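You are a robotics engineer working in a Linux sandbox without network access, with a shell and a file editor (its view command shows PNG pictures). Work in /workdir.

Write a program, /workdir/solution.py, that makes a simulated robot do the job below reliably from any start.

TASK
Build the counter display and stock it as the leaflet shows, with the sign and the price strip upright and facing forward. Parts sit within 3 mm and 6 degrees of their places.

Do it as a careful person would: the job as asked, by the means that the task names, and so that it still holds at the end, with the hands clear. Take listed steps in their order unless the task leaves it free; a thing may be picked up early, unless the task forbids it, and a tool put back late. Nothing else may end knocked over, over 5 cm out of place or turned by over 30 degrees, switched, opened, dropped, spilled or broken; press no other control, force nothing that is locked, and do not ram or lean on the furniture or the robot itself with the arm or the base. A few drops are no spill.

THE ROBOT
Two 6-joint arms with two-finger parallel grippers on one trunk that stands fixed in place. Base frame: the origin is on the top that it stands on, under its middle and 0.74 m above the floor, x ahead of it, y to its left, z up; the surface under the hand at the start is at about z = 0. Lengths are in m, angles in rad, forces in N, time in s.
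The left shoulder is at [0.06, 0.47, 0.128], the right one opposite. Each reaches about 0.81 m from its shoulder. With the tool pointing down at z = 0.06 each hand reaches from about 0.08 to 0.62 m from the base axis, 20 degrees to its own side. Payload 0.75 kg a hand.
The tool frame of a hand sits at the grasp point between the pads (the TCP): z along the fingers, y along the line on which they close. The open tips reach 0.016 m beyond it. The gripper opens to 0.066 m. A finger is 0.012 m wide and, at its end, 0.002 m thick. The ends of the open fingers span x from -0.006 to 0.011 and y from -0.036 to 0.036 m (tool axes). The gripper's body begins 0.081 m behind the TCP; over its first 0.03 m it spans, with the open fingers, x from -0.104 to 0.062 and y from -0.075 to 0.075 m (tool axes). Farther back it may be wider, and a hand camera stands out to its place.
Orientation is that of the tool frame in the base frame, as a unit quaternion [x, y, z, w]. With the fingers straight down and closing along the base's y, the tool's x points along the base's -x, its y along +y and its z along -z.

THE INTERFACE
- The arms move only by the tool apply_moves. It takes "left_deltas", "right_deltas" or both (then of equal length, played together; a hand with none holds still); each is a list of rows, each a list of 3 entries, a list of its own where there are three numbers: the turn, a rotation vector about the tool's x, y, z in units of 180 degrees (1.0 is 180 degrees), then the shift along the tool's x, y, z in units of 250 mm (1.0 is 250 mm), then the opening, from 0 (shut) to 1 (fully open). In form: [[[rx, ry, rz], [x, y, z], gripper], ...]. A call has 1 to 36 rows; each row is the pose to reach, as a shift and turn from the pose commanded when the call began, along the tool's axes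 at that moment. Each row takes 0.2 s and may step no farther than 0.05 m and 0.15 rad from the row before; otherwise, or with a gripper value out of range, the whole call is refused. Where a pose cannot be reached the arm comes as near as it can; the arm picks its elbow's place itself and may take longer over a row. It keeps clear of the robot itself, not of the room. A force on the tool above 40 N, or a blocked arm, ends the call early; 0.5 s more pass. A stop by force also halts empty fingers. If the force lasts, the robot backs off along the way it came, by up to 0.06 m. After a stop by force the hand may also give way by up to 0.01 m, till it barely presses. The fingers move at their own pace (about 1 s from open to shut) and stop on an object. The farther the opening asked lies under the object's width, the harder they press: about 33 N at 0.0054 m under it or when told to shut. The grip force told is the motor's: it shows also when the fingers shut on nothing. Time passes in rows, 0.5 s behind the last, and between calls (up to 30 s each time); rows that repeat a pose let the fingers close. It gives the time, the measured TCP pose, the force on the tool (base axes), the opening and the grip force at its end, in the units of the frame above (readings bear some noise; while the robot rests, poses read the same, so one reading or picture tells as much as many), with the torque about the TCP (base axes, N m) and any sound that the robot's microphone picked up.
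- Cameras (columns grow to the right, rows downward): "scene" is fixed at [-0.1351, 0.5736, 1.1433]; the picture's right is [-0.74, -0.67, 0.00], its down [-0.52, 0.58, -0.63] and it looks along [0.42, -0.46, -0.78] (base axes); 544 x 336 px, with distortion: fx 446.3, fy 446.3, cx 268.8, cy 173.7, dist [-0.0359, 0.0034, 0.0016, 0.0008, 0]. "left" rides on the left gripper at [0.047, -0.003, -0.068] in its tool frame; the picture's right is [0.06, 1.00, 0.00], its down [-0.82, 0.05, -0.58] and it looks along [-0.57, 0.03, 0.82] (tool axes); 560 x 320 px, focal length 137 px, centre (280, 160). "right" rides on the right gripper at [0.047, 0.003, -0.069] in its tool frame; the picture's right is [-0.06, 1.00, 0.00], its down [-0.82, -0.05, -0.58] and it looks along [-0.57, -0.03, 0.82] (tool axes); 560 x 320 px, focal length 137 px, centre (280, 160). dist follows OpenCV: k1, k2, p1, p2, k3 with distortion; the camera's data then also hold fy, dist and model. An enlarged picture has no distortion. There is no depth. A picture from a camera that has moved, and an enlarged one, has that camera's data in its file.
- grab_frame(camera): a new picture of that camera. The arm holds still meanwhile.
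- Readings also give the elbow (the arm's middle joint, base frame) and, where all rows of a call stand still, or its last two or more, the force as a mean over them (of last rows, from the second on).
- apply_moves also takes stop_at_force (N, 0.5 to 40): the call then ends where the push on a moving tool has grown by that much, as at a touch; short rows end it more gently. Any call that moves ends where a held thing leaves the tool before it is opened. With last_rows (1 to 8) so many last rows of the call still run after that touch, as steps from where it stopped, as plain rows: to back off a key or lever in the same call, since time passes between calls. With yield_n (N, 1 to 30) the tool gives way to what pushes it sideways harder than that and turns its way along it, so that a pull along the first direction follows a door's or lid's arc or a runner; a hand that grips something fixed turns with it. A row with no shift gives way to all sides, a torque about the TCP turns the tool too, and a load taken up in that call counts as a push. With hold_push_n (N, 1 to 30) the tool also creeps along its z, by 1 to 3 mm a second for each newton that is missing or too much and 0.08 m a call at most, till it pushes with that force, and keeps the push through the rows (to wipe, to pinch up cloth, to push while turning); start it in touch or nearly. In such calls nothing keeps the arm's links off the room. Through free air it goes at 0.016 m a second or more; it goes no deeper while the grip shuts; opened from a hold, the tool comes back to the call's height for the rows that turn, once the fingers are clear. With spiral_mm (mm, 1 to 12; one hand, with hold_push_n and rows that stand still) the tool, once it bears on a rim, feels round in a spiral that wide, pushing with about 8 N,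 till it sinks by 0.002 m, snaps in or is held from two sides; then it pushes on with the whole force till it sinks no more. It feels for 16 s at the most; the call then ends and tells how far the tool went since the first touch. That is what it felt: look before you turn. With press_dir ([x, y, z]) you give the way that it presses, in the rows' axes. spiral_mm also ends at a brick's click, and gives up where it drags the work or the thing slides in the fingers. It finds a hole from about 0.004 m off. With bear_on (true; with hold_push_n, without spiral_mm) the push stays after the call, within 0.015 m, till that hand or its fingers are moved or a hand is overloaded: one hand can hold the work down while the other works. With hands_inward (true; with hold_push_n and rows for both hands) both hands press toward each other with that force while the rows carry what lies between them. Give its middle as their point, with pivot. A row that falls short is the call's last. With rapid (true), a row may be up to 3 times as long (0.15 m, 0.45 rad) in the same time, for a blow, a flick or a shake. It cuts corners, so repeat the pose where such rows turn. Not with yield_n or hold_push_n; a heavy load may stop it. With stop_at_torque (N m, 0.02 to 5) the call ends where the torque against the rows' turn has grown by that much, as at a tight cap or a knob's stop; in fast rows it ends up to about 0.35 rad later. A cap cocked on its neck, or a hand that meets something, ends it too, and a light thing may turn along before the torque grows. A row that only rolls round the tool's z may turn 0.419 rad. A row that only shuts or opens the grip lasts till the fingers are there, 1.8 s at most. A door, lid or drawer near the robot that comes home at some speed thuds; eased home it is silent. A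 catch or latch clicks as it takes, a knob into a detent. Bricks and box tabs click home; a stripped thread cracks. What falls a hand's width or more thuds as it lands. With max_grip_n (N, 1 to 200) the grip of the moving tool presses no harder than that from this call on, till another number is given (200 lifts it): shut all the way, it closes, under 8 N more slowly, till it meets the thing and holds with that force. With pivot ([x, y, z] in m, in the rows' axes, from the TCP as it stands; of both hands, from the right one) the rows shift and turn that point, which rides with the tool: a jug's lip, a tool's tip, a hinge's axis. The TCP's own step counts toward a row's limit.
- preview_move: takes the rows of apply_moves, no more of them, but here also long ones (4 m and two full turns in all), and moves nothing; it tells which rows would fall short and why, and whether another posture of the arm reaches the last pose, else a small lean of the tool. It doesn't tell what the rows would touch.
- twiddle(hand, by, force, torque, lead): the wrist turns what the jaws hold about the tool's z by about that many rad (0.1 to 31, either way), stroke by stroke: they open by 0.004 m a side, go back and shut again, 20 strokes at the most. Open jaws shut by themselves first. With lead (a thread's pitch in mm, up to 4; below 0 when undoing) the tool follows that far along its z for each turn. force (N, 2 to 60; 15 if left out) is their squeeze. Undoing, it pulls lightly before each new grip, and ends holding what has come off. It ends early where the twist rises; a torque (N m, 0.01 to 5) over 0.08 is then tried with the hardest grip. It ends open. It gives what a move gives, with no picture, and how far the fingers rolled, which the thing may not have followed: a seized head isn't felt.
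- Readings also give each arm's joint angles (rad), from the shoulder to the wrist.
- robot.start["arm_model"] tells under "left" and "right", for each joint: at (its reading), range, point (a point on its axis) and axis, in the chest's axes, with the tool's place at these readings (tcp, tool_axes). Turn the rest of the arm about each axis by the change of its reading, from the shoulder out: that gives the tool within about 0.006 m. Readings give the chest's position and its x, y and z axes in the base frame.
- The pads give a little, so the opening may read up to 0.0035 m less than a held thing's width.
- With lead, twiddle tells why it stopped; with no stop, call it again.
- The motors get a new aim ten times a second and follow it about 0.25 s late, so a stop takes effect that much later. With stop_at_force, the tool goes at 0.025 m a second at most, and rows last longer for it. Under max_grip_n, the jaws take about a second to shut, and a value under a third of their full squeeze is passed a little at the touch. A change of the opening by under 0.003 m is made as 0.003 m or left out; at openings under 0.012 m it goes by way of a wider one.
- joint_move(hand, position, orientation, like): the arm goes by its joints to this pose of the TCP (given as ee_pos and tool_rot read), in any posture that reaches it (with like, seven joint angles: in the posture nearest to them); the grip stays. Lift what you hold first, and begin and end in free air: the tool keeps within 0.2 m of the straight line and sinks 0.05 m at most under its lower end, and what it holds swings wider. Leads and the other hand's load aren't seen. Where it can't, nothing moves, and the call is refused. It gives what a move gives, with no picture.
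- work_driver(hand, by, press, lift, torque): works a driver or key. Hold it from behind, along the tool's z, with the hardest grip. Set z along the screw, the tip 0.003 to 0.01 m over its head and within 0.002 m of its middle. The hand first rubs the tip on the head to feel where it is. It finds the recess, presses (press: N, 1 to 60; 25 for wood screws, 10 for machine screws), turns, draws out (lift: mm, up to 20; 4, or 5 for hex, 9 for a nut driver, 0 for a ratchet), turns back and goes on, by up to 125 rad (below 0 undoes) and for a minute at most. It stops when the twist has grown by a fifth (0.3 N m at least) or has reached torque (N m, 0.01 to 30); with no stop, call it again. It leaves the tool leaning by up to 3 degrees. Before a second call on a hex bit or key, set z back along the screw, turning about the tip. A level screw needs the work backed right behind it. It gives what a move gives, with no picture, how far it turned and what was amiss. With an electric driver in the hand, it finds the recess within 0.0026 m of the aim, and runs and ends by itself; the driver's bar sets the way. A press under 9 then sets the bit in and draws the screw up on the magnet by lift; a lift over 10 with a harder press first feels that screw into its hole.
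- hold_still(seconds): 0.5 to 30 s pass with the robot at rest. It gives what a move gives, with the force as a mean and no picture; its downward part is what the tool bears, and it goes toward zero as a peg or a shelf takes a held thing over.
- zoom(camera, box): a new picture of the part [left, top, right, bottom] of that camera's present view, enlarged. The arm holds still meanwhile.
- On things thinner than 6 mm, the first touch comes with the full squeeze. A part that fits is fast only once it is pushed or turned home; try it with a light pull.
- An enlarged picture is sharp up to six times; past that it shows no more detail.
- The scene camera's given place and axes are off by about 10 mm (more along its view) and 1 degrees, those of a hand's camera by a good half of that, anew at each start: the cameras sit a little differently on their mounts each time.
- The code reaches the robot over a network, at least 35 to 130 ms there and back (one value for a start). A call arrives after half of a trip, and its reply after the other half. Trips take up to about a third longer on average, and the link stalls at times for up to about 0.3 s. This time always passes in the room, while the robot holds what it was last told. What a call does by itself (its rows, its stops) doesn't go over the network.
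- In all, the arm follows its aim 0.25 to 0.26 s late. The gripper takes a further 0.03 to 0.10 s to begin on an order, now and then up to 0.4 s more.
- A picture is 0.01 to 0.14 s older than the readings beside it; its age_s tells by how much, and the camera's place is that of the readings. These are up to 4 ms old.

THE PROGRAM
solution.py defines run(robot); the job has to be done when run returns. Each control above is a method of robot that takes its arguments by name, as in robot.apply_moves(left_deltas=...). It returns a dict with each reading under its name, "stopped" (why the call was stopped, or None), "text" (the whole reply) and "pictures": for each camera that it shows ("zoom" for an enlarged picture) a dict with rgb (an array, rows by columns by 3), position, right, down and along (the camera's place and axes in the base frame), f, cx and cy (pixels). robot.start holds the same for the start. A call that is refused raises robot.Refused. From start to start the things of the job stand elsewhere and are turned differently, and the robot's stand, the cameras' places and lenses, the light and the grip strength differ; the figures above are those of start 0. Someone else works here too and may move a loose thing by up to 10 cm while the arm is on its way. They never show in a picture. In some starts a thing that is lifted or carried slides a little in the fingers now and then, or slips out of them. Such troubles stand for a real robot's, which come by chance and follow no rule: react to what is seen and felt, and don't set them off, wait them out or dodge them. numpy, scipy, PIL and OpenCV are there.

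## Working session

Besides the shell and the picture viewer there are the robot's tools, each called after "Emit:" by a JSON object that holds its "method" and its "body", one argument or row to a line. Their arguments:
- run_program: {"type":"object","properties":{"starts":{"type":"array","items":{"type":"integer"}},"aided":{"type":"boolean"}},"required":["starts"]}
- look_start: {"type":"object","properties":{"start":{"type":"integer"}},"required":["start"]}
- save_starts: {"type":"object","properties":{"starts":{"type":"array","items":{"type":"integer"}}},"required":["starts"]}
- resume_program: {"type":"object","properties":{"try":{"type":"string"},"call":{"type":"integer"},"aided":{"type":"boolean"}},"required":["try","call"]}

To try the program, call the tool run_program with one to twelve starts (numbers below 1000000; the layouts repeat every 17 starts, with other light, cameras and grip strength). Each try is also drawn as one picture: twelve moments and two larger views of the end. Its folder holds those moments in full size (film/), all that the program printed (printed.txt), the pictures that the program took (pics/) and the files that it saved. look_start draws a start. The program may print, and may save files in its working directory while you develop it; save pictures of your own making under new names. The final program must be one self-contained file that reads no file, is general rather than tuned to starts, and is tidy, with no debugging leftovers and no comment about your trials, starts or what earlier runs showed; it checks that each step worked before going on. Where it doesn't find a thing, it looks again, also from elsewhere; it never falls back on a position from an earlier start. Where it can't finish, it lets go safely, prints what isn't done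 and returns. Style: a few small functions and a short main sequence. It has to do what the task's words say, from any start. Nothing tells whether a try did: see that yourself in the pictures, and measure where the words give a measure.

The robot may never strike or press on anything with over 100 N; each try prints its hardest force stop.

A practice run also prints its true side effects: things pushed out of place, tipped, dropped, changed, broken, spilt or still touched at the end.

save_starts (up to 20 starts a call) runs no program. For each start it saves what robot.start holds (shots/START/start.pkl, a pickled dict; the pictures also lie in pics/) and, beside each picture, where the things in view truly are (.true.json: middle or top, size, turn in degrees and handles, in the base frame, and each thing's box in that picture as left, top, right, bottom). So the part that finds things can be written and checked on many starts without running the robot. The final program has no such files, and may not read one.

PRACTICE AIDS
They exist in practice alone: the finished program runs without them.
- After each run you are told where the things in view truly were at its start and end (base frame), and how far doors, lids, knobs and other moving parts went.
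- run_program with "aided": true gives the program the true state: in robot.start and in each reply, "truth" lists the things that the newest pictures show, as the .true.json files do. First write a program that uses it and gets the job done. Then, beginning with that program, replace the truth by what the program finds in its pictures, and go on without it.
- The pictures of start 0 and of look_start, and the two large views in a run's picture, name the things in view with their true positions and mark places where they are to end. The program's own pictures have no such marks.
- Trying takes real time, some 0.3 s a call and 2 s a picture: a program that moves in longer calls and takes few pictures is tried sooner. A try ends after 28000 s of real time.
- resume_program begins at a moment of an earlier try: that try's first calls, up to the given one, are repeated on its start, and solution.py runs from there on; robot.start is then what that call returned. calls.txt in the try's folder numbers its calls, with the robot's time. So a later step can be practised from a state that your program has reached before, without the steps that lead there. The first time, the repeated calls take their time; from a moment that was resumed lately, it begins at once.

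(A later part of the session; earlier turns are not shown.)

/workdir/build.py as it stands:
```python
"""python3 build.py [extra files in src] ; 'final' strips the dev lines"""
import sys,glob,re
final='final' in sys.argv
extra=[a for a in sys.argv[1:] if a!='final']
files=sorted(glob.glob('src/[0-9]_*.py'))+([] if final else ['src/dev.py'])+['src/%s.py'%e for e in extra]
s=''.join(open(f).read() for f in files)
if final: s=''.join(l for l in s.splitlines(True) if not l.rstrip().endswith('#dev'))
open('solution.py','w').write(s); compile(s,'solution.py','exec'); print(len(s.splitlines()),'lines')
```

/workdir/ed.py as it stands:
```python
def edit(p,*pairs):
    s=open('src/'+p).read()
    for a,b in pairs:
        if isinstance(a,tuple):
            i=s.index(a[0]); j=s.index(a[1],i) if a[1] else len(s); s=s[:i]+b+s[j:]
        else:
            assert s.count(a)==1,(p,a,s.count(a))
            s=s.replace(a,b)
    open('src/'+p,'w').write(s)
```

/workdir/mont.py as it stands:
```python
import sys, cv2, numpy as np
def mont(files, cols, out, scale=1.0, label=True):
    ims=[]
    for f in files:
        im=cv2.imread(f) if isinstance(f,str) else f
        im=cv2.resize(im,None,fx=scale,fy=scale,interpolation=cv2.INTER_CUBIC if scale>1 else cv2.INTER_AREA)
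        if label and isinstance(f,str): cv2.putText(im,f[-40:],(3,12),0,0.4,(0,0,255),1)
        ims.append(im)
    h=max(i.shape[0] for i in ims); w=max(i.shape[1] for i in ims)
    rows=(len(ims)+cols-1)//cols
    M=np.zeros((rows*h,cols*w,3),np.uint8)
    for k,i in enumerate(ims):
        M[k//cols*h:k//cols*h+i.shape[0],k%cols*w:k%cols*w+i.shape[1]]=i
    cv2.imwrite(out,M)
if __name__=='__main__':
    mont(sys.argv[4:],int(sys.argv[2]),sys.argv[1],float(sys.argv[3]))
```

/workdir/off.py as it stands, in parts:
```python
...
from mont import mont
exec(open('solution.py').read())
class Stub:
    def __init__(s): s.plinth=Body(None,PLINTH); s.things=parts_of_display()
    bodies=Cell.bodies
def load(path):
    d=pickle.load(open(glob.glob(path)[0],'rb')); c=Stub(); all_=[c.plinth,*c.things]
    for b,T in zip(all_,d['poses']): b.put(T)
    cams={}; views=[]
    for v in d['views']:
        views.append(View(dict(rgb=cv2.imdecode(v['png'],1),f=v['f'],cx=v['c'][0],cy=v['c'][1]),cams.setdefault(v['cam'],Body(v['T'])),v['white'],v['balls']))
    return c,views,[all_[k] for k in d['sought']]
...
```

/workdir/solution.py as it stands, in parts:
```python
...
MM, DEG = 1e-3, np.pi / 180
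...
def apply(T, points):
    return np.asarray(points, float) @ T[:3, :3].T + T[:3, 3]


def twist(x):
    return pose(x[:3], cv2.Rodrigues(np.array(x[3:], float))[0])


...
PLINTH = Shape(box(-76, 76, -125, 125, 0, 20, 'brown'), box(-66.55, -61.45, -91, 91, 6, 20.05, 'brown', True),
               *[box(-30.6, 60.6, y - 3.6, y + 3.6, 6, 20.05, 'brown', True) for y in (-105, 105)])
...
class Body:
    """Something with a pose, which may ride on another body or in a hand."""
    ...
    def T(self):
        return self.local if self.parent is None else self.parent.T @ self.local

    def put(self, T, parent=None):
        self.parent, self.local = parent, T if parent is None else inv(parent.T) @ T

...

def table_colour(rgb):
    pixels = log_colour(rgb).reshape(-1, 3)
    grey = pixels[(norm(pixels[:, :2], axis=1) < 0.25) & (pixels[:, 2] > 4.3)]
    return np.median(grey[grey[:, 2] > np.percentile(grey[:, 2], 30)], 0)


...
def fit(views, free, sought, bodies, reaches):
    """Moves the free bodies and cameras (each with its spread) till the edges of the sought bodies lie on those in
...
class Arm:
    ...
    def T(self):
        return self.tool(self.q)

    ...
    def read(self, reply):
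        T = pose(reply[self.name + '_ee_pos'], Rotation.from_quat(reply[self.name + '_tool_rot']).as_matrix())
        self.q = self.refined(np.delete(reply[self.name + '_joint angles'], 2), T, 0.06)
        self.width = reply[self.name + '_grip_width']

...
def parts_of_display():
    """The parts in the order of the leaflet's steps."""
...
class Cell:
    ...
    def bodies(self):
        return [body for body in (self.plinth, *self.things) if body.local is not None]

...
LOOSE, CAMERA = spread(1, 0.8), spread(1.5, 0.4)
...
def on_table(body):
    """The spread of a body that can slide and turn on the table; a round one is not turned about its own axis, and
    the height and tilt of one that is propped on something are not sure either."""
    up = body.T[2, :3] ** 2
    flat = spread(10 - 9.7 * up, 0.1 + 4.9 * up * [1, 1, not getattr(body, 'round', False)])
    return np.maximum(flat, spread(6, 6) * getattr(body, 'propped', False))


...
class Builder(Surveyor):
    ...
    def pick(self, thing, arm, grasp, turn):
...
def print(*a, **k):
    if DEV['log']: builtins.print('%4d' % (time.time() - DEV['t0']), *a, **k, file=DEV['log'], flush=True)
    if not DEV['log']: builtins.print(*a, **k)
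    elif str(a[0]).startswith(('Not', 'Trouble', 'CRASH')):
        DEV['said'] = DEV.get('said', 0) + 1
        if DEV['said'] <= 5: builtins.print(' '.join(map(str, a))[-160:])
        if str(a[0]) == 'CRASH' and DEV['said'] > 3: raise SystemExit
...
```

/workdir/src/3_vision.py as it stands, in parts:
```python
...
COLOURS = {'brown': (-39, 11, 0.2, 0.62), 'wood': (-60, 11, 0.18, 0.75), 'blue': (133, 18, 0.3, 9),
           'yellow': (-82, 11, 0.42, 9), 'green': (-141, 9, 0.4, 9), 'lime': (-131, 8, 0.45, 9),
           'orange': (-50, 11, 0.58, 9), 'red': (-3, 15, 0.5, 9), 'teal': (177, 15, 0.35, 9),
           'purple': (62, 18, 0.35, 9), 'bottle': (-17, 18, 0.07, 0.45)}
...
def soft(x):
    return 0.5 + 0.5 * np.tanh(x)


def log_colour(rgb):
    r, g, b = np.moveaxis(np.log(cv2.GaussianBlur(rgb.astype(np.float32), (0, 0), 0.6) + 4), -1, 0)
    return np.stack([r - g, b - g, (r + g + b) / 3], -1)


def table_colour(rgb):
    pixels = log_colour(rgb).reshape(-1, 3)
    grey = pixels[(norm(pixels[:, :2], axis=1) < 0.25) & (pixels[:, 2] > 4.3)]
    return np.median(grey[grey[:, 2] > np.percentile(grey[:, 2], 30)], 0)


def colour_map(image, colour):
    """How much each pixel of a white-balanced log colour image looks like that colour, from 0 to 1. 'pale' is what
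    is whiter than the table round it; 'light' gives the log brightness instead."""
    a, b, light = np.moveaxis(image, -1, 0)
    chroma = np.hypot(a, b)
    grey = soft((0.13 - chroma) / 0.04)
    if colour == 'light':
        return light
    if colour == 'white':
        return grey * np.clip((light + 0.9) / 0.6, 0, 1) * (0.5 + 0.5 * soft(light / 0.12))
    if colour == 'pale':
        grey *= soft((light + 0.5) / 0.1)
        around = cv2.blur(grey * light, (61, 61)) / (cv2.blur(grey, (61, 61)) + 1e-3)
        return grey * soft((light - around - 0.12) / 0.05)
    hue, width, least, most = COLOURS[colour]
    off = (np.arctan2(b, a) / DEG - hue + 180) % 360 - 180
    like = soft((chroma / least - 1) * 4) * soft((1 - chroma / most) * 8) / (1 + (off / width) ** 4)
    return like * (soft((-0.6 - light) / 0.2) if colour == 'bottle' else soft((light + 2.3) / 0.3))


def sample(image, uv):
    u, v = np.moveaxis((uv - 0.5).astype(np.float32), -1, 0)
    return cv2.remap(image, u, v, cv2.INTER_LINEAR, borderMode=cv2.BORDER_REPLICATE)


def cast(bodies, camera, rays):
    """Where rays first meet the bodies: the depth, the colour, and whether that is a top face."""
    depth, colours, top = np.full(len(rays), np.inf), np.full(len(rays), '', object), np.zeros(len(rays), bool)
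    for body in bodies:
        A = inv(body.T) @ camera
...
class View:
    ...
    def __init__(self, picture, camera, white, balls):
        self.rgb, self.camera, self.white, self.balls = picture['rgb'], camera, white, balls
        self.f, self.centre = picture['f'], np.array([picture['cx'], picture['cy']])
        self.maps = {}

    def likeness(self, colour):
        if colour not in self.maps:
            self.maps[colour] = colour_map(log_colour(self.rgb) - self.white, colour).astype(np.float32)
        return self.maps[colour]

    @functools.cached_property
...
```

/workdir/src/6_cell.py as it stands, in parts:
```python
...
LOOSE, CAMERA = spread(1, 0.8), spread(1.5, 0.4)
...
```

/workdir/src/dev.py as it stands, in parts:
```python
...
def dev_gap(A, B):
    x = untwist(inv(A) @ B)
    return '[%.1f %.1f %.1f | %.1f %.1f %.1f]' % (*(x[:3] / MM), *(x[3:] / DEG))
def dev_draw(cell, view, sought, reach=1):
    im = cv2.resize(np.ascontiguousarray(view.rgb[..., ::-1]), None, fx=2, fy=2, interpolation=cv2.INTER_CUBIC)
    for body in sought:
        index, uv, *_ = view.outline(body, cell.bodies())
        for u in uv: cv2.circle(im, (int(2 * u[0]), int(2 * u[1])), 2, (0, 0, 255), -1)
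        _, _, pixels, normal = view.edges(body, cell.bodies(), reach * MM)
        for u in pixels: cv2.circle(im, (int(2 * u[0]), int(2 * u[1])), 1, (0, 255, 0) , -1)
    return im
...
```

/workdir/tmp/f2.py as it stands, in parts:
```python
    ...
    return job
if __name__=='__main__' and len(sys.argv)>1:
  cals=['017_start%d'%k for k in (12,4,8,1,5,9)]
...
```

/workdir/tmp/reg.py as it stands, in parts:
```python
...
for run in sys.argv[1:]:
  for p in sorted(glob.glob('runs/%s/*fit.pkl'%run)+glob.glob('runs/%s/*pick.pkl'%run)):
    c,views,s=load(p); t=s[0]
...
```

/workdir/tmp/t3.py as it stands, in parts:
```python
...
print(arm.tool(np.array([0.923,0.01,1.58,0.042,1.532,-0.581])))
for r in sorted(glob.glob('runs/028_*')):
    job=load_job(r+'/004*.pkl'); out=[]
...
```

View /workdir/tmp/a.png

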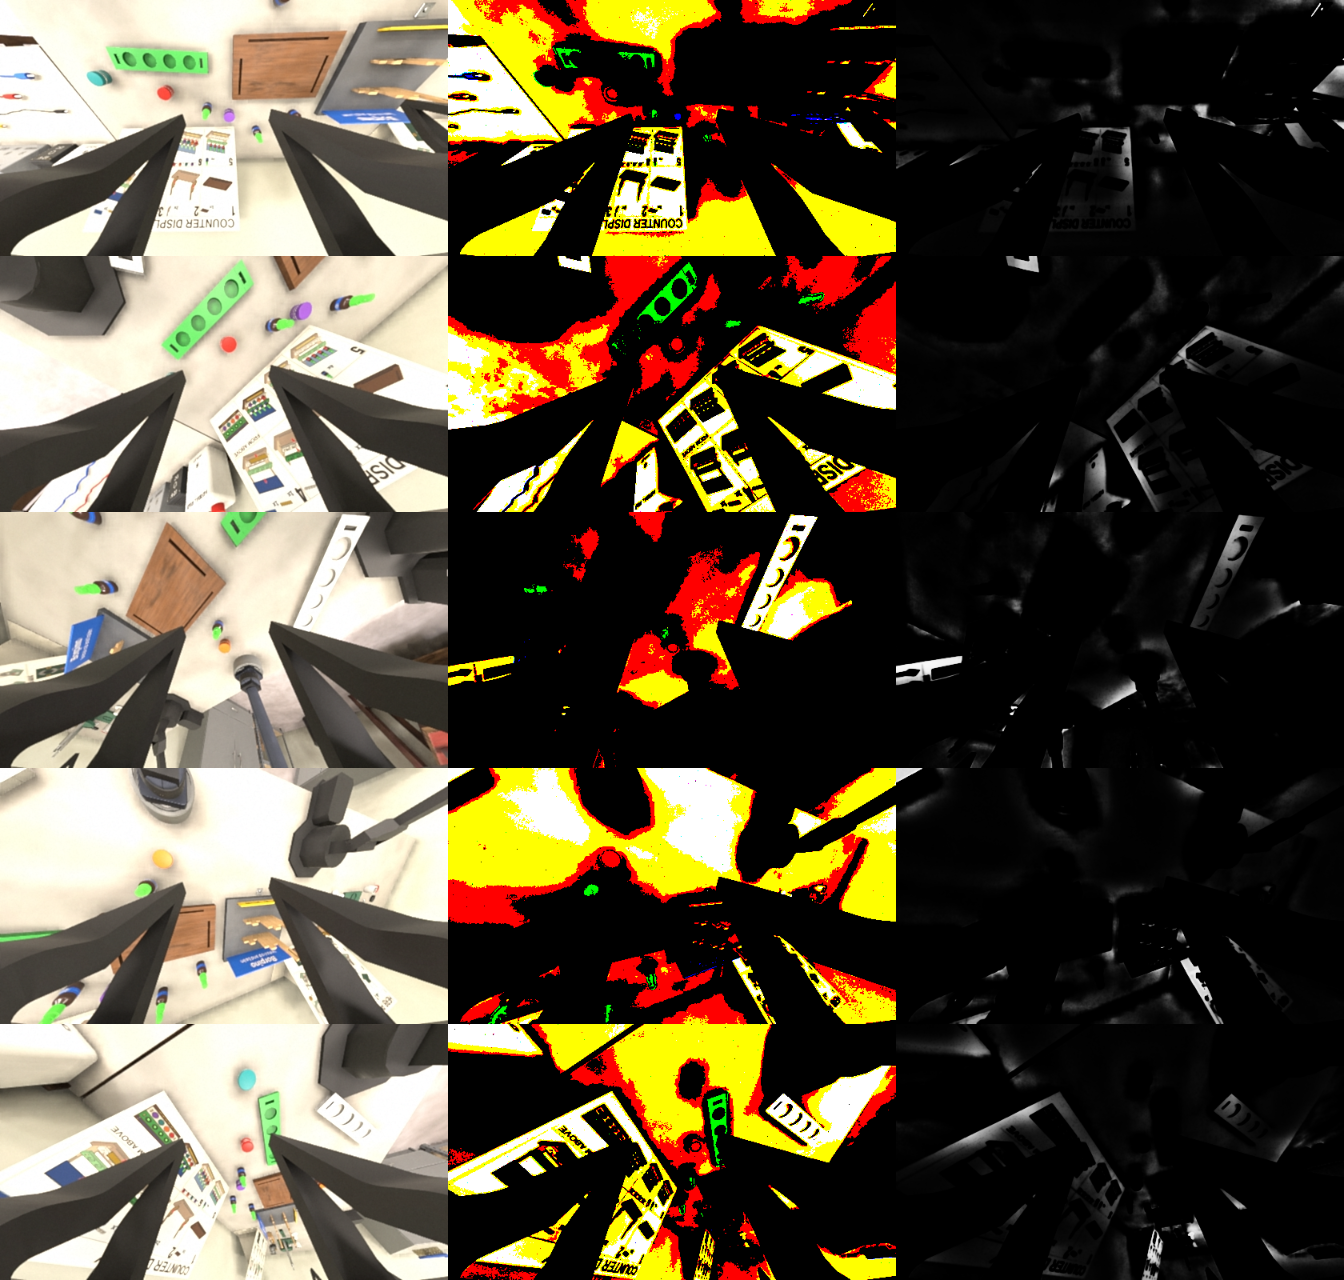

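```bash
cd /workdir && cp solution.py tmp/sol_old.py && cat > tmp/t9.py <<'E'
"""python3 - solutionfile level < tmp/t9.py : shares of pick looks / held fits with the table brought to that level"""
import sys,glob,pickle,collections
src=open('off.py').read().replace("'solution.py'",repr(sys.argv[1])); exec(src)
old={}; exec(open('tmp/sol_old.py').read(),old)
level=float(sys.argv[2]); only=sys.argv[3] if len(sys.argv)>3 else ''
def whites(run):
    out=[]
    for a in ('left','right'):
        rgb=cv2.imread(run+'/pics/000_%s.png'%a)[:160,:,::-1]; w=old['table_colour'](rgb)
        g=w[2]-(w[0]+w[1])/3; top=np.exp(max(g+w[0],g,g+w[1]))
        gain=level/top if level and '129' not in run else 1
        out.append((w,gain,table_colour(np.clip(rgb*gain,0,255).astype(np.uint8))))
    return out
def expose(views,W):
    for v in views:
        w,gain,white=min(W,key=lambda x:norm(x[0]-v.white))
        v.rgb=np.clip(v.rgb*gain,0,255).astype(np.uint8); v.white=white
if __name__=='__main__':
  res=collections.defaultdict(list)
  for run in sorted(glob.glob('runs/025_*')+glob.glob('runs/028_*'))[::2]+['runs/033_start129']:
    W=whites(run); seen=collections.Counter()
    for f in sorted(glob.glob(run+'/*pick.pkl')+glob.glob(run+'/*fit.pkl')):
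        d=pickle.load(open(f,'rb')); k=d['sought'][0]; tag=f[-7:-4]
        if k==0 or len(d['views'])>1: continue
        c,views,sought=load(f); t=sought[0]
        if only not in t.name: continue
        seen[t.name,tag]+=1
        if seen[t.name,tag]>3: continue
        expose(views,W); T=t.T; t.put(T@twist(np.array([1.5,-1.5,0,0,0,0.5*DEG/MM])*MM))
        share,_=fit(views,{t:on_table(t) if tag=='ick' else 3*LOOSE},[t],c.bodies(),(6,4,2.5,1.5,1))
        res[('129 ' if '129' in run else '')+t.name.split()[-1 if 'side' in t.name else 0],tag].append((share[t],norm(apply(t.T,t.shape.centre)-apply(T,t.shape.centre))/MM,f))
  for key in sorted(res):
    s=np.array([r[:2] for r in res[key]])
    if key[0].startswith('129') and key[0][4:] not in('white','orange'): continue
    print('%-10s %s n=%2d share min %.2f p10 %.2f med %.2f | err med %.1f p90 %.1f max %.1f'%(*key,len(s),*np.percentile(s[:,0],[0,10,50]),*np.percentile(s[:,1],[50,90,100])))
E
(time python3 - tmp/sol_old.py 0 < tmp/t9.py > tmp/o0.txt) 2>&1 | grep real & python3 - tmp/sol_old.py 280 < tmp/t9.py > tmp/o280.txt; wait; paste tmp/o0.txt <(cut -c20- tmp/o280.txt)
```

```text
real	6m33.249s
129 orange fit n= 2 share min 0.60 p10 0.64 med 0.79 | err med 0.1 p90 0.1 max 0.1	 share min 0.60 p10 0.64 med 0.79 | err med 0.1 p90 0.1 max 0.1
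129 orange ick n= 3 share min 0.13 p10 0.21 med 0.51 | err med 0.6 p90 1.1 max 1.3	 share min 0.13 p10 0.21 med 0.51 | err med 0.6 p90 1.1 max 1.3
129 white  fit n= 3 share min 0.55 p10 0.55 med 0.57 | err med 0.0 p90 0.0 max 0.0	 share min 0.55 p10 0.55 med 0.57 | err med 0.0 p90 0.0 max 0.0
129 white  ick n= 3 share min 0.33 p10 0.34 med 0.39 | err med 2.0 p90 2.3 max 2.4	 share min 0.33 p10 0.34 med 0.39 | err med 2.0 p90 2.3 max 2.4
green      fit n=24 share min 0.66 p10 0.75 med 0.87 | err med 0.0 p90 0.1 max 0.1	 share min 0.60 p10 0.75 med 0.86 | err med 0.0 p90 0.2 max 0.2
green      ick n=36 share min 0.52 p10 0.73 med 0.91 | err med 0.0 p90 0.2 max 0.5	 share min 0.44 p10 0.73 med 0.91 | err med 0.1 p90 0.2 max 1.2
orange     fit n=25 share min 0.46 p10 0.74 med 0.78 | err med 0.1 p90 0.2 max 1.2	 share min 0.46 p10 0.50 med 0.66 | err med 0.1 p90 0.5 max 1.7
orange     ick n=36 share min 0.46 p10 0.87 med 0.98 | err med 0.2 p90 0.4 max 0.6	 share min 0.13 p10 0.32 med 0.55 | err med 0.1 p90 0.3 max 0.4
price      fit n=25 share min 0.39 p10 0.91 med 0.96 | err med 1.5 p90 2.2 max 3.4	 share min 0.42 p10 0.83 med 0.94 | err med 1.7 p90 3.2 max 4.4
price      ick n=36 share min 0.82 p10 0.90 med 0.97 | err med 0.1 p90 1.5 max 1.7	 share min 0.64 p10 0.73 med 0.92 | err med 0.4 p90 1.6 max 2.7
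purple     fit n=24 share min 0.58 p10 0.65 med 0.71 | err med 0.1 p90 0.2 max 0.3	 share min 0.58 p10 0.65 med 0.74 | err med 0.1 p90 0.2 max 0.4
purple     ick n=36 share min 0.01 p10 0.81 med 0.98 | err med 0.2 p90 0.5 max 2.1	 share min 0.01 p10 0.81 med 0.98 | err med 0.2 p90 0.5 max 2.1
red        fit n=28 share min 0.55 p10 0.66 med 0.79 | err med 0.1 p90 0.3 max 2.0	 share min 0.56 p10 0.61 med 0.80 | err med 0.2 p90 0.4 max 1.9
red        ick n=36 share min 0.01 p10 0.65 med 0.98 | err med 0.2 p90 0.5 max 2.1	 share min 0.01 p10 0.65 med 0.98 | err med 0.2 p90 0.5 max 2.1
side       fit n=55 share min 0.56 p10 0.72 med 0.82 | err med 0.2 p90 0.6 max 3.5	 share min 0.23 p10 0.50 med 0.70 | err med 0.3 p90 0.9 max 4.1
side       ick n=72 share min 0.68 p10 0.81 med 0.89 | err med 0.1 p90 0.2 max 0.3	 share min 0.26 p10 0.48 med 0.67 | err med 0.1 p90 0.4 max 1.4
sign       fit n=24 share min 0.82 p10 0.86 med 0.92 | err med 1.5 p90 1.9 max 6.8	 share min 0.30 p10 0.45 med 0.86 | err med 1.6 p90 4.1 max 4.5
sign       ick n=36 share min 0.66 p10 0.86 med 0.94 | err med 0.1 p90 1.5 max 1.5	 share min 0.25 p10 0.38 med 0.88 | err med 0.2 p90 1.5 max 2.7
spray      fit n=36 share min 0.57 p10 0.63 med 0.75 | err med 0.1 p90 0.3 max 1.4	 share min 0.34 p10 0.53 med 0.71 | err med 0.2 p90 0.5 max 1.5
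spray      ick n=36 share min 0.41 p10 0.57 med 0.77 | err med 0.3 p90 0.4 max 0.5	 share min 0.47 p10 0.50 med 0.65 | err med 0.3 p90 0.4 max 0.6
teal       fit n=25 share min 0.77 p10 0.81 med 0.88 | err med 0.1 p90 0.2 max 0.6	 share min 0.78 p10 0.82 med 0.90 | err med 0.1 p90 0.2 max 0.6
teal       ick n=36 share min 0.83 p10 0.90 med 0.98 | err med 0.2 p90 0.6 max 0.7	 share min 0.83 p10 0.90 med 0.98 | err med 0.2 p90 0.6 max 0.7
white      fit n=26 share min 0.55 p10 0.65 med 0.88 | err med 0.0 p90 0.0 max 0.0	 share min 0.38 p10 0.44 med 0.64 | err med 0.1 p90 0.4 max 0.5
white      ick n=36 share min 0.46 p10 0.55 med 1.00 | err med 0.0 p90 0.2 max 0.3	 share min 0.37 p10 0.45 med 0.63 | err med 0.2 p90 0.6 max 0.8
```

```bash
cd /workdir && python3 - <<'E'
s=open('off.py').read()
s=s.replace("def __init__(s): s.plinth=Body(None,PLINTH); s.things=parts_of_display()","def __init__(s): s.plinth=Body(None,PLINTH); s.things=_parts()")
s=s.replace("class Stub:","_parts=functools.cache(parts_of_display)\nclass Stub:")
open('off.py','w').write(s)
exec(open('ed.py').read())
edit('3_vision.py',(("def log_colour(rgb):","def sample("),'''def log_colour(rgb):
    """The logarithm of each channel, and whether it is burnt out."""
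    rgb = cv2.GaussianBlur(rgb.astype(np.float32), (0, 0), 0.6)
    return np.log(rgb + 4), soft((rgb - 250) / 3)


def table_colour(rgb):
    logs, burnt = (x.reshape(-1, 3) for x in log_colour(rgb))
    grey = logs[(norm(logs[:, ::2] - logs[:, 1:2], axis=1) < 0.25) & (logs.mean(1) > 4.3) & (burnt.max(1) < 0.2)]
    grey = grey[grey.mean(1) > np.percentile(grey.mean(1), 30)]
    return np.median(grey - grey[:, 1:2], 0) + np.median(grey[:, 1])


def balanced(rgb, white):
    """The picture's log colours against the table's. A burnt channel is at least as bright as the others; where
    there is much of that, versions follow in which it is brighter still."""
    logs, burnt = log_colour(rgb)
    logs -= white.astype(np.float32)
    logs += burnt * (logs.max(-1, keepdims=True) - logs) + 0.15 * burnt.prod(-1, keepdims=True)
    excess = burnt * (logs - logs.min(-1, keepdims=True))
    return [logs + share * excess for share in (0, 0.3, 0.6)[:3 if (excess > 0.2).sum() > 40 else 1]]


def colour_map(image, colour):
    """How much each pixel of a balanced picture looks like that colour, from 0 to about 1. 'pale' is what is whiter
    than the table round it; 'light' gives the log brightness instead."""
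    a, b, light = image[..., 0] - image[..., 1], image[..., 2] - image[..., 1], image.mean(-1)
    chroma = np.hypot(a, b)
    grey = soft((0.13 - chroma) / 0.04)
    if colour == 'light':
        return light
    if colour == 'white':
        return grey * np.interp(light, (-0.9, -0.3, -0.15, 0.85), (0, 0.5, 0.53, 2.3))
    if colour == 'pale':
        grey *= soft((light + 0.5) / 0.1)
        around = cv2.blur(grey * light, (61, 61)) / (cv2.blur(grey, (61, 61)) + 1e-3)
        return grey * soft((light - around - 0.12) / 0.05)
    hue, width, least, most = COLOURS[colour]
    off = (np.arctan2(b, a) / DEG - hue + 180) % 360 - 180
    like = soft((chroma / least - 1) * 4) * soft((1 - chroma / most) * 8) / (1 + (off / width) ** 4)
    return like * (soft((-0.6 - light) / 0.2) if colour == 'bottle' else soft((light + 2.3) / 0.3))


'''),("""            self.maps[colour] = colour_map(log_colour(self.rgb) - self.white, colour).astype(np.float32)
        return self.maps[colour]
""","""            self.maps[colour] = np.max([colour_map(image, colour) for image in self.images], 0).astype(np.float32)
        return self.maps[colour]

    @functools.cached_property
    def images(self):
        return balanced(self.rgb, self.white)
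"""))
E
python3 build.py; cp solution.py tmp/sol_a.py; (time python3 - tmp/sol_a.py 0 < tmp/t9.py > tmp/a0.txt) 2>&1 | grep real & python3 - tmp/sol_a.py 280 < tmp/t9.py > tmp/a280.txt; wait; paste tmp/a0.txt <(cut -c20- tmp/a280.txt)
```

```text
1708 lines
real	2m8.708s
129 orange fit n= 2 share min 0.87 p10 0.87 med 0.89 | err med 0.2 p90 0.2 max 0.2	 share min 0.87 p10 0.87 med 0.89 | err med 0.2 p90 0.2 max 0.2
129 orange ick n= 3 share min 0.98 p10 0.98 med 0.98 | err med 0.7 p90 1.1 max 1.2	 share min 0.98 p10 0.98 med 0.98 | err med 0.7 p90 1.1 max 1.2
129 white  fit n= 3 share min 0.70 p10 0.70 med 0.71 | err med 0.2 p90 0.2 max 0.3	 share min 0.70 p10 0.70 med 0.71 | err med 0.2 p90 0.2 max 0.3
129 white  ick n= 3 share min 0.34 p10 0.40 med 0.66 | err med 2.0 p90 2.7 max 2.9	 share min 0.34 p10 0.40 med 0.66 | err med 2.0 p90 2.7 max 2.9
green      fit n=24 share min 0.66 p10 0.75 med 0.87 | err med 0.0 p90 0.1 max 0.1	 share min 0.66 p10 0.75 med 0.87 | err med 0.0 p90 0.1 max 0.2
green      ick n=36 share min 0.52 p10 0.73 med 0.91 | err med 0.0 p90 0.2 max 0.5	 share min 0.50 p10 0.74 med 0.92 | err med 0.1 p90 0.2 max 0.6
orange     fit n=25 share min 0.46 p10 0.74 med 0.79 | err med 0.1 p90 0.2 max 1.2	 share min 0.46 p10 0.71 med 0.75 | err med 0.1 p90 0.2 max 1.1
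orange     ick n=36 share min 0.45 p10 0.87 med 0.98 | err med 0.2 p90 0.4 max 0.6	 share min 0.52 p10 0.87 med 0.98 | err med 0.2 p90 0.4 max 0.6
price      fit n=25 share min 0.39 p10 0.91 med 0.96 | err med 1.5 p90 2.2 max 3.4	 share min 0.37 p10 0.89 med 0.95 | err med 1.6 p90 3.1 max 4.2
price      ick n=36 share min 0.82 p10 0.90 med 0.97 | err med 0.1 p90 1.5 max 1.7	 share min 0.68 p10 0.75 med 0.94 | err med 0.4 p90 1.5 max 6.1
purple     fit n=24 share min 0.58 p10 0.65 med 0.70 | err med 0.1 p90 0.2 max 0.3	 share min 0.55 p10 0.64 med 0.69 | err med 0.1 p90 0.2 max 0.4
purple     ick n=36 share min 0.01 p10 0.81 med 0.98 | err med 0.2 p90 0.5 max 2.1	 share min 0.01 p10 0.76 med 0.98 | err med 0.2 p90 0.5 max 2.1
red        fit n=28 share min 0.55 p10 0.66 med 0.79 | err med 0.1 p90 0.2 max 2.0	 share min 0.60 p10 0.65 med 0.72 | err med 0.1 p90 0.2 max 4.3
red        ick n=36 share min 0.01 p10 0.65 med 0.98 | err med 0.2 p90 0.5 max 2.1	 share min 0.01 p10 0.70 med 0.98 | err med 0.2 p90 0.6 max 2.1
side       fit n=55 share min 0.56 p10 0.71 med 0.82 | err med 0.2 p90 0.6 max 3.5	 share min 0.24 p10 0.58 med 0.73 | err med 0.3 p90 1.0 max 3.1
side       ick n=72 share min 0.68 p10 0.81 med 0.89 | err med 0.1 p90 0.2 max 0.3	 share min 0.26 p10 0.58 med 0.77 | err med 0.1 p90 0.2 max 0.8
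sign       fit n=24 share min 0.82 p10 0.86 med 0.92 | err med 1.5 p90 1.9 max 6.8	 share min 0.75 p10 0.78 med 0.87 | err med 2.1 p90 4.0 max 5.8
sign       ick n=36 share min 0.66 p10 0.86 med 0.94 | err med 0.1 p90 1.5 max 1.5	 share min 0.52 p10 0.83 med 0.90 | err med 0.2 p90 1.5 max 1.5
spray      fit n=36 share min 0.57 p10 0.63 med 0.75 | err med 0.1 p90 0.3 max 1.4	 share min 0.52 p10 0.57 med 0.67 | err med 0.2 p90 0.9 max 1.7
spray      ick n=36 share min 0.41 p10 0.57 med 0.77 | err med 0.3 p90 0.4 max 0.5	 share min 0.42 p10 0.53 med 0.72 | err med 0.3 p90 0.4 max 0.5
teal       fit n=25 share min 0.77 p10 0.81 med 0.88 | err med 0.1 p90 0.2 max 0.6	 share min 0.71 p10 0.72 med 0.83 | err med 0.1 p90 0.2 max 0.6
teal       ick n=36 share min 0.83 p10 0.90 med 0.98 | err med 0.2 p90 0.6 max 0.7	 share min 0.83 p10 0.90 med 0.98 | err med 0.2 p90 0.6 max 0.7
white      fit n=26 share min 0.68 p10 0.73 med 0.97 | err med 0.0 p90 0.0 max 0.1	 share min 0.43 p10 0.54 med 0.73 | err med 0.1 p90 0.4 max 0.8
white      ick n=36 share min 0.57 p10 0.69 med 1.00 | err med 0.0 p90 0.2 max 0.3	 share min 0.43 p10 0.54 med 0.80 | err med 0.2 p90 0.6 max 1.1
```

```bash
cd /workdir && sed -i 's/^  for key in sorted(res):/  pickle.dump(dict(res),open("tmp\/res%d.pkl"%level,"wb"))\n&/' tmp/t9.py && python3 - tmp/sol_a.py 280 side < tmp/t9.py >/dev/null; cat > tmp/t10.py <<'E'
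import sys
files=sys.argv[3:]; sys.argv=sys.argv[:3]
exec(open('tmp/t9.py').read().split("if __name__")[0])
if not files:
    res=pickle.load(open('tmp/res280.pkl','rb')); files=[r[2] for k in res for r in sorted(res[k])[:3]]
ims=[]
for f in files:
    c,views,sought=load(f); t=sought[0]; expose(views,whites(f.rsplit('/',1)[0])); T=t.T
    share,_=fit(views,{t:on_table(t) if 'pick' in f else 3*LOOSE},[t],c.bodies(),(6,4,2.5,1.5,1))
    im=cv2.resize(dev_draw(c,views[0],[t]),(672,384),interpolation=cv2.INTER_AREA); cv2.putText(im,'%s %.2f %s'%(f[5:],share[t],dev_gap(T,t.T)),(5,20),0,0.5,(255,0,0),2); ims.append(im)
while len(ims)%2: ims.append(ims[0]*0)
cv2.imwrite('tmp/a.png',np.vstack([np.hstack(ims[i:i+2]) for i in range(0,len(ims),2)]))
E
python3 - tmp/sol_a.py 280 < tmp/t10.py; cp tmp/a.png tmp/b.png; sed -n 249,268p runs/033_start129/log.txt | cut -c1-100;  python3 - tmp/sol_a.py 280 $(sed -n 249,283p runs/033_start129/log.txt | grep -o '#[0-9a-z]*' | sed 's/#\(.*\)/runs\/033_start129\/\1.pkl/') < tmp/t10.py
```

```text
 389 == white board right 2.15 direct 2.15 tilt -20 [ 0.  0. 13.] None
 395 pick look 0.04 [3.1 0.8 0.0 | 0.0 -0.0 0.3]
 395 pick look 0.36 [13.3 7.7 0.3 | -0.1 -0.0 -0.1]
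 395 pick look 0.04 [-10.8 -6.5 0.2 | -0.0 -0.0 -3.1]
 395 pick look 0.06 [1.3 12.1 -0.2 | -0.0 0.0 -2.0]
 395 pick look 0.09 [3.8 -7.6 0.2 | 0.0 -0.0 0.6]
 395       #031pick
 396 pick look 0.31 [-1.3 -0.4 0.4 | -0.1 0.0 0.4]
 397 pick look 0.11 [12.7 -2.6 -0.1 | 0.0 0.0 -0.9]
 397 pick look 0.04 [-10.7 -1.7 0.3 | -0.0 0.0 -0.8]
 397 pick look 0.13 [-1.5 14.4 0.0 | -0.0 0.0 0.4]
 397 pick look 0.19 [-1.3 -14.5 0.1 | -0.0 0.0 0.4]
 397       #032pick
 398 pick look 0.35 [0.1 0.8 0.6 | -0.1 -0.0 -0.0]
 398 pick look 0.07 [12.2 -0.1 0.0 | -0.0 0.0 0.4]
 398 pick look 0.04 [-9.9 -0.4 0.0 | -0.0 0.0 0.4]
 398 pick look 0.1 [0.0 15.3 0.1 | -0.0 0.0 -0.0]
 398 pick look 0.21 [0.0 -13.7 0.1 | -0.0 0.0 -0.0]
 398       #033pick
 399 grip 0.0122 [0.3 0.4 -0.7 | -0.4 -0.3 -0.2]
```

View /workdir/tmp/b.png

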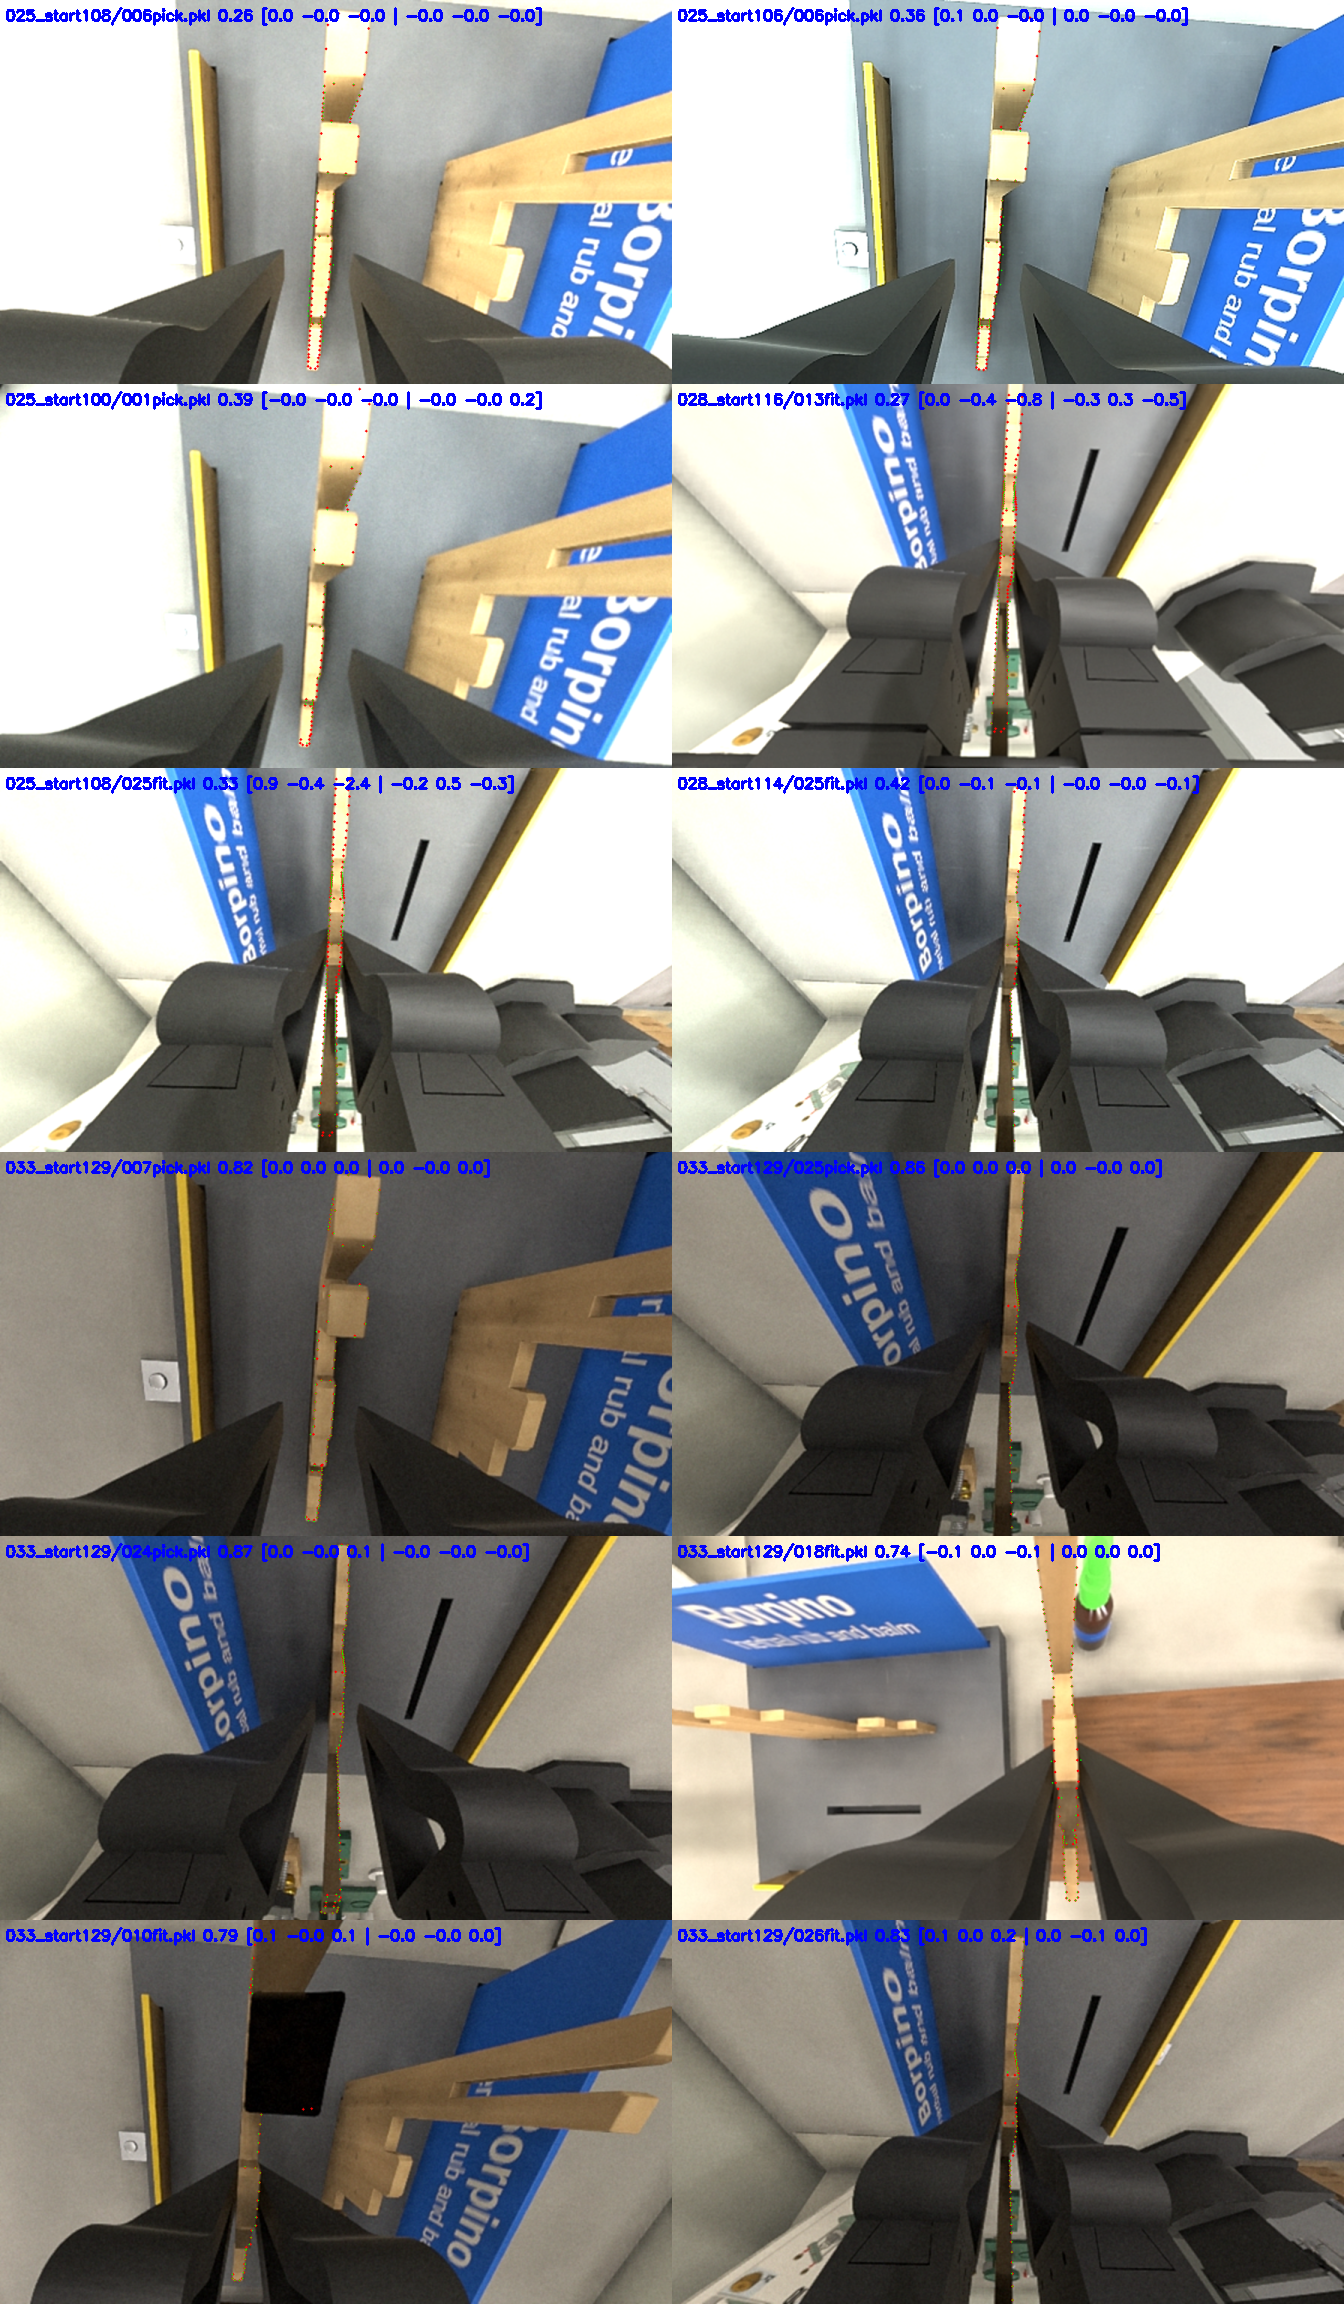

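View /workdir/tmp/a.png

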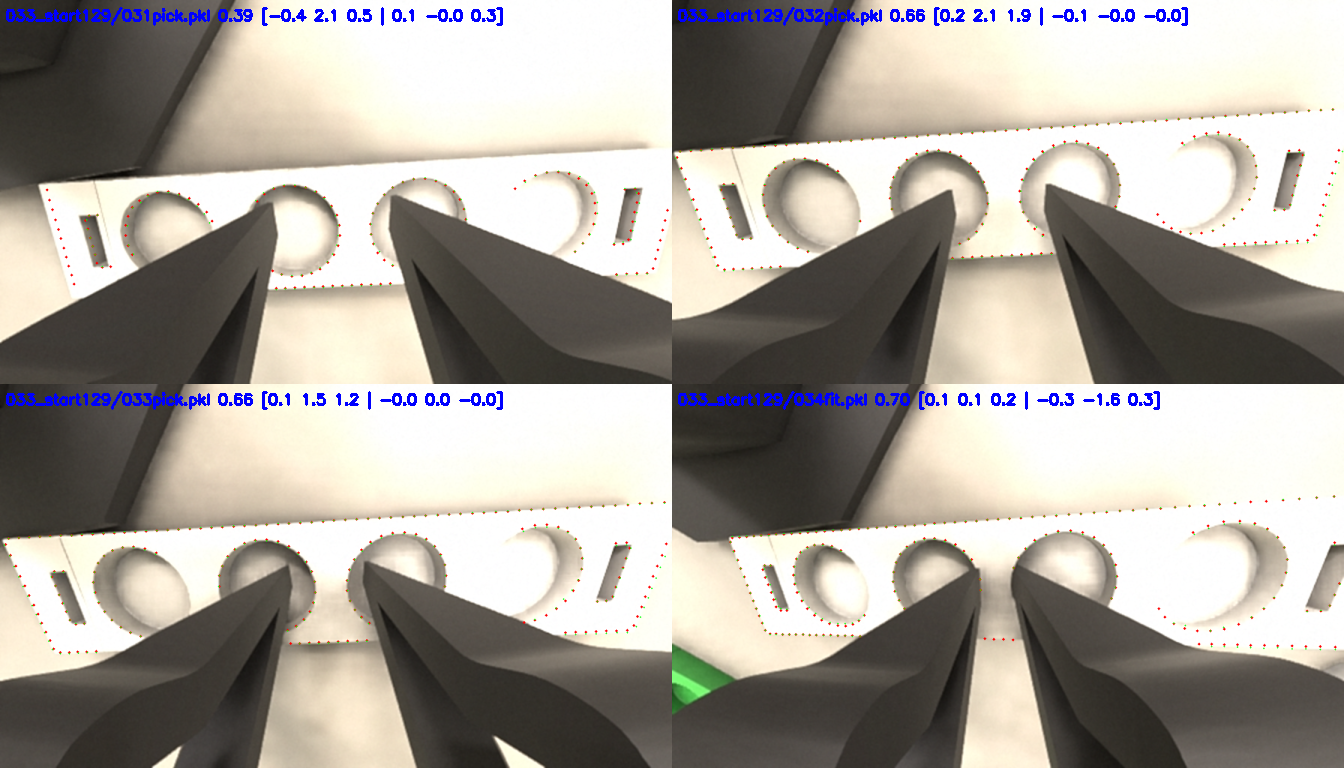

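```bash
cd /workdir && cat > tmp/t11.py <<'E'
import sys
exec(open('tmp/t9.py').read().split("if __name__")[0])
res=collections.defaultdict(list)
for run in sorted(glob.glob('runs/025_*')+glob.glob('runs/028_*'))+['runs/033_start129']:
    W=whites(run); last=None
    for f in sorted(glob.glob(run+'/*pick.pkl')):
        d=pickle.load(open(f,'rb')); k=d['sought'][0]; first=k!=last; last=k
        if not first: continue
        c,views,sought=load(f); t=sought[0]
        if not any(o in t.name for o in only.split(',')): continue
        expose(views,W); T=t.T; row=[]
        for extra in (0,CAMERA):
            t.put(T@twist(np.array([2.5,-2.5,0,0,0,0.5*DEG/MM])*MM))
            share,_=fit(views,{t:np.maximum(on_table(t),extra)},[t],c.bodies(),(10,6,3,1.5,1))
            row+=[share[t],*(apply(t.T,t.shape.centre)-apply(T,t.shape.centre))/MM,np.degrees(np.arccos(min(1,t.T[2,2])))]
        res[t.name].append(row)
        if abs(row[5]-row[0])>0.12: print(f,t.name,np.round(row,2))
for k,r in res.items():
    r=np.array(r); print(k,len(r),'share',np.percentile(r[:,0],[0,10,50]).round(2),np.percentile(r[:,5],[0,10,50]).round(2),'dz',np.percentile(r[:,8],[0,10,50,90,100]).round(1),'dxy',np.percentile(norm(r[:,6:8],axis=1),[50,90,100]).round(1),'tilt',np.percentile(r[:,9],[50,100]).round(1))
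E
python3 - tmp/sol_a.py 0 board,side,sign,strip < tmp/t11.py > tmp/x1.txt & python3 - tmp/sol_a.py 0 jar,spray < tmp/t11.py > tmp/x2.txt; wait; cat tmp/x1.txt tmp/x2.txt; grep -E "cal|off" runs/033_start129/log.txt | tail -12
```

```text
runs/025_start102/027pick.pkl left side [ 0.68  0.01  0.04  0.1   0.04  0.86 -0.01 -0.26  1.52  0.02]
runs/025_start108/038pick.pkl green board [ 0.51 -0.07 -0.02  0.08  0.08  0.73 -0.21 -0.09  0.2   0.21]
runs/028_start112/055pick.pkl sign [ 0.98 -0.   -0.08 -0.05  0.28  0.82 -0.04 -1.28 -1.12  0.3 ]
runs/028_start117/001pick.pkl right side [ 0.8   0.01  0.   -0.03  0.03  0.93 -0.16  0.23  1.51  0.39]
runs/033_start129/031pick.pkl white board [ 0.34 -1.73  1.46  0.53  0.05  0.81 -1.66  0.83  2.49  0.35]
right side 25 share [0.8  0.82 0.92] [0.82 0.86 0.91] dz [-0.3 -0.2  0.4  0.9  1.5] dxy [0.1 0.3 0.3] tilt [0.1 0.4]
left side 25 share [0.68 0.86 0.9 ] [0.8  0.87 0.91] dz [-0.5  0.   0.4  1.1  2.5] dxy [0.1 0.2 0.3] tilt [0.1 0.4]
white board 26 share [0.01 0.38 0.99] [0.01 0.61 0.99] dz [0.  0.  0.1 0.3 2.5] dxy [ 0.1  1.1 12.1] tilt [0.2 0.3]
green board 25 share [0.51 0.8  0.91] [0.67 0.8  0.92] dz [-0.3 -0.   0.1  0.4  0.9] dxy [0.1 0.3 0.7] tilt [0.2 0.5]
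price strip 25 share [0.82 0.89 0.98] [0.86 0.9  0.98] dz [-0.6 -0.2  0.3  2.6  3. ] dxy [0.4 2.6 3.3] tilt [0.1 0.2]
sign 26 share [0.66 0.83 0.9 ] [0.66 0.83 0.9 ] dz [-1.8 -1.1  0.   1.2  1.3] dxy [0.4 1.4 1.6] tilt [0.2 0.7]
runs/025_start101/057pick.pkl spray [ 0.28 -0.35  1.3  -0.25  0.01  0.49 -0.53  1.01 -2.06  0.65]
runs/025_start105/060pick.pkl spray [ 0.76  0.02 -0.   -0.21  0.11  0.93  0.04 -0.01 -0.89  0.57]
runs/028_start113/051pick.pkl spray [ 0.67  0.   -0.01 -0.23  0.07  0.9   0.06 -0.01 -1.04  0.53]
runs/028_start115/109pick.pkl teal jar [ 0.45  0.15 -0.08  0.17  0.01  0.98  0.49  0.49  3.39  0.01]
runs/028_start123/097pick.pkl red jar [ 0.75 -0.34  0.39 -0.04  0.09  0.63  0.01 -0.06  0.52  0.06]
runs/033_start129/097pick.pkl red jar [ 0.62 -0.08  0.02  0.29  0.02  0.98 -0.81  0.09  2.44  0.06]
runs/033_start129/115pick.pkl teal jar [ 0.38  0.01 -0.04  0.12  0.02  0.98  0.5  -0.17  4.02  0.04]
spray 112 share [0.28 0.61 0.84] [0.4  0.62 0.84] dz [-2.1 -1.6 -0.8 -0.1  0.9] dxy [0.  0.3 1.1] tilt [0.3 0.8]
red jar 32 share [0.01 0.63 0.98] [0.01 0.63 0.98] dz [-1.9  0.   0.6  1.2  2.4] dxy [0.  0.3 3.5] tilt [0.  0.5]
orange jar 26 share [0.52 0.87 0.98] [0.52 0.86 0.98] dz [-0.2  0.3  0.8  1.8  1.9] dxy [0.1 0.2 0.9] tilt [0.  0.3]
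teal jar 26 share [0.38 0.84 0.98] [0.81 0.92 0.98] dz [0.2 0.4 0.9 1.8 4. ] dxy [0.  0.4 0.7] tilt [0.  0.2]
purple jar 25 share [0.01 0.83 0.98] [0.01 0.86 0.98] dz [-0.   0.6  1.   1.4  2. ] dxy [0.1 0.2 3.5] tilt [0.  0.6]
  52 cal right 1.0 [-2.8 -1.0 -1.3 | -0.2 0.7 0.2]
  52   off [6.4 1.3 0.9 2.1]
  56 cal right 0.99 [-2.4 -1.1 0.9 | -0.6 0.1 -0.2]
  56   off [6.4 2.2 1.3 2.2 1.2]
  66 cal right 0.85 [4.5 -0.2 1.2 | 0.0 0.0 0.1]
  66   off [7.1 2.2 1.1 2.4 1.8 1.4]
  69 cal right 0.86 [-0.2 0.5 1.8 | -0.1 0.0 -0.4]
  69   off [7.2 2.9 1.6 2.2 2.1 1.5 2.6]
  72 cal right 1.0 [0.7 -0.4 0.3 | 0.1 -0.2 -0.1]
  72   off [7.2 2.9 1.6 2.3 2.1 1.8 2.5 1.2]
  76 cal right 0.87 [1.0 -1.3 0.5 | -0.2 0.0 -0.1]
  76   off [7.2 3.4 1.9 1.9 2.8 1.9 2.1 1.1 2.1]
```

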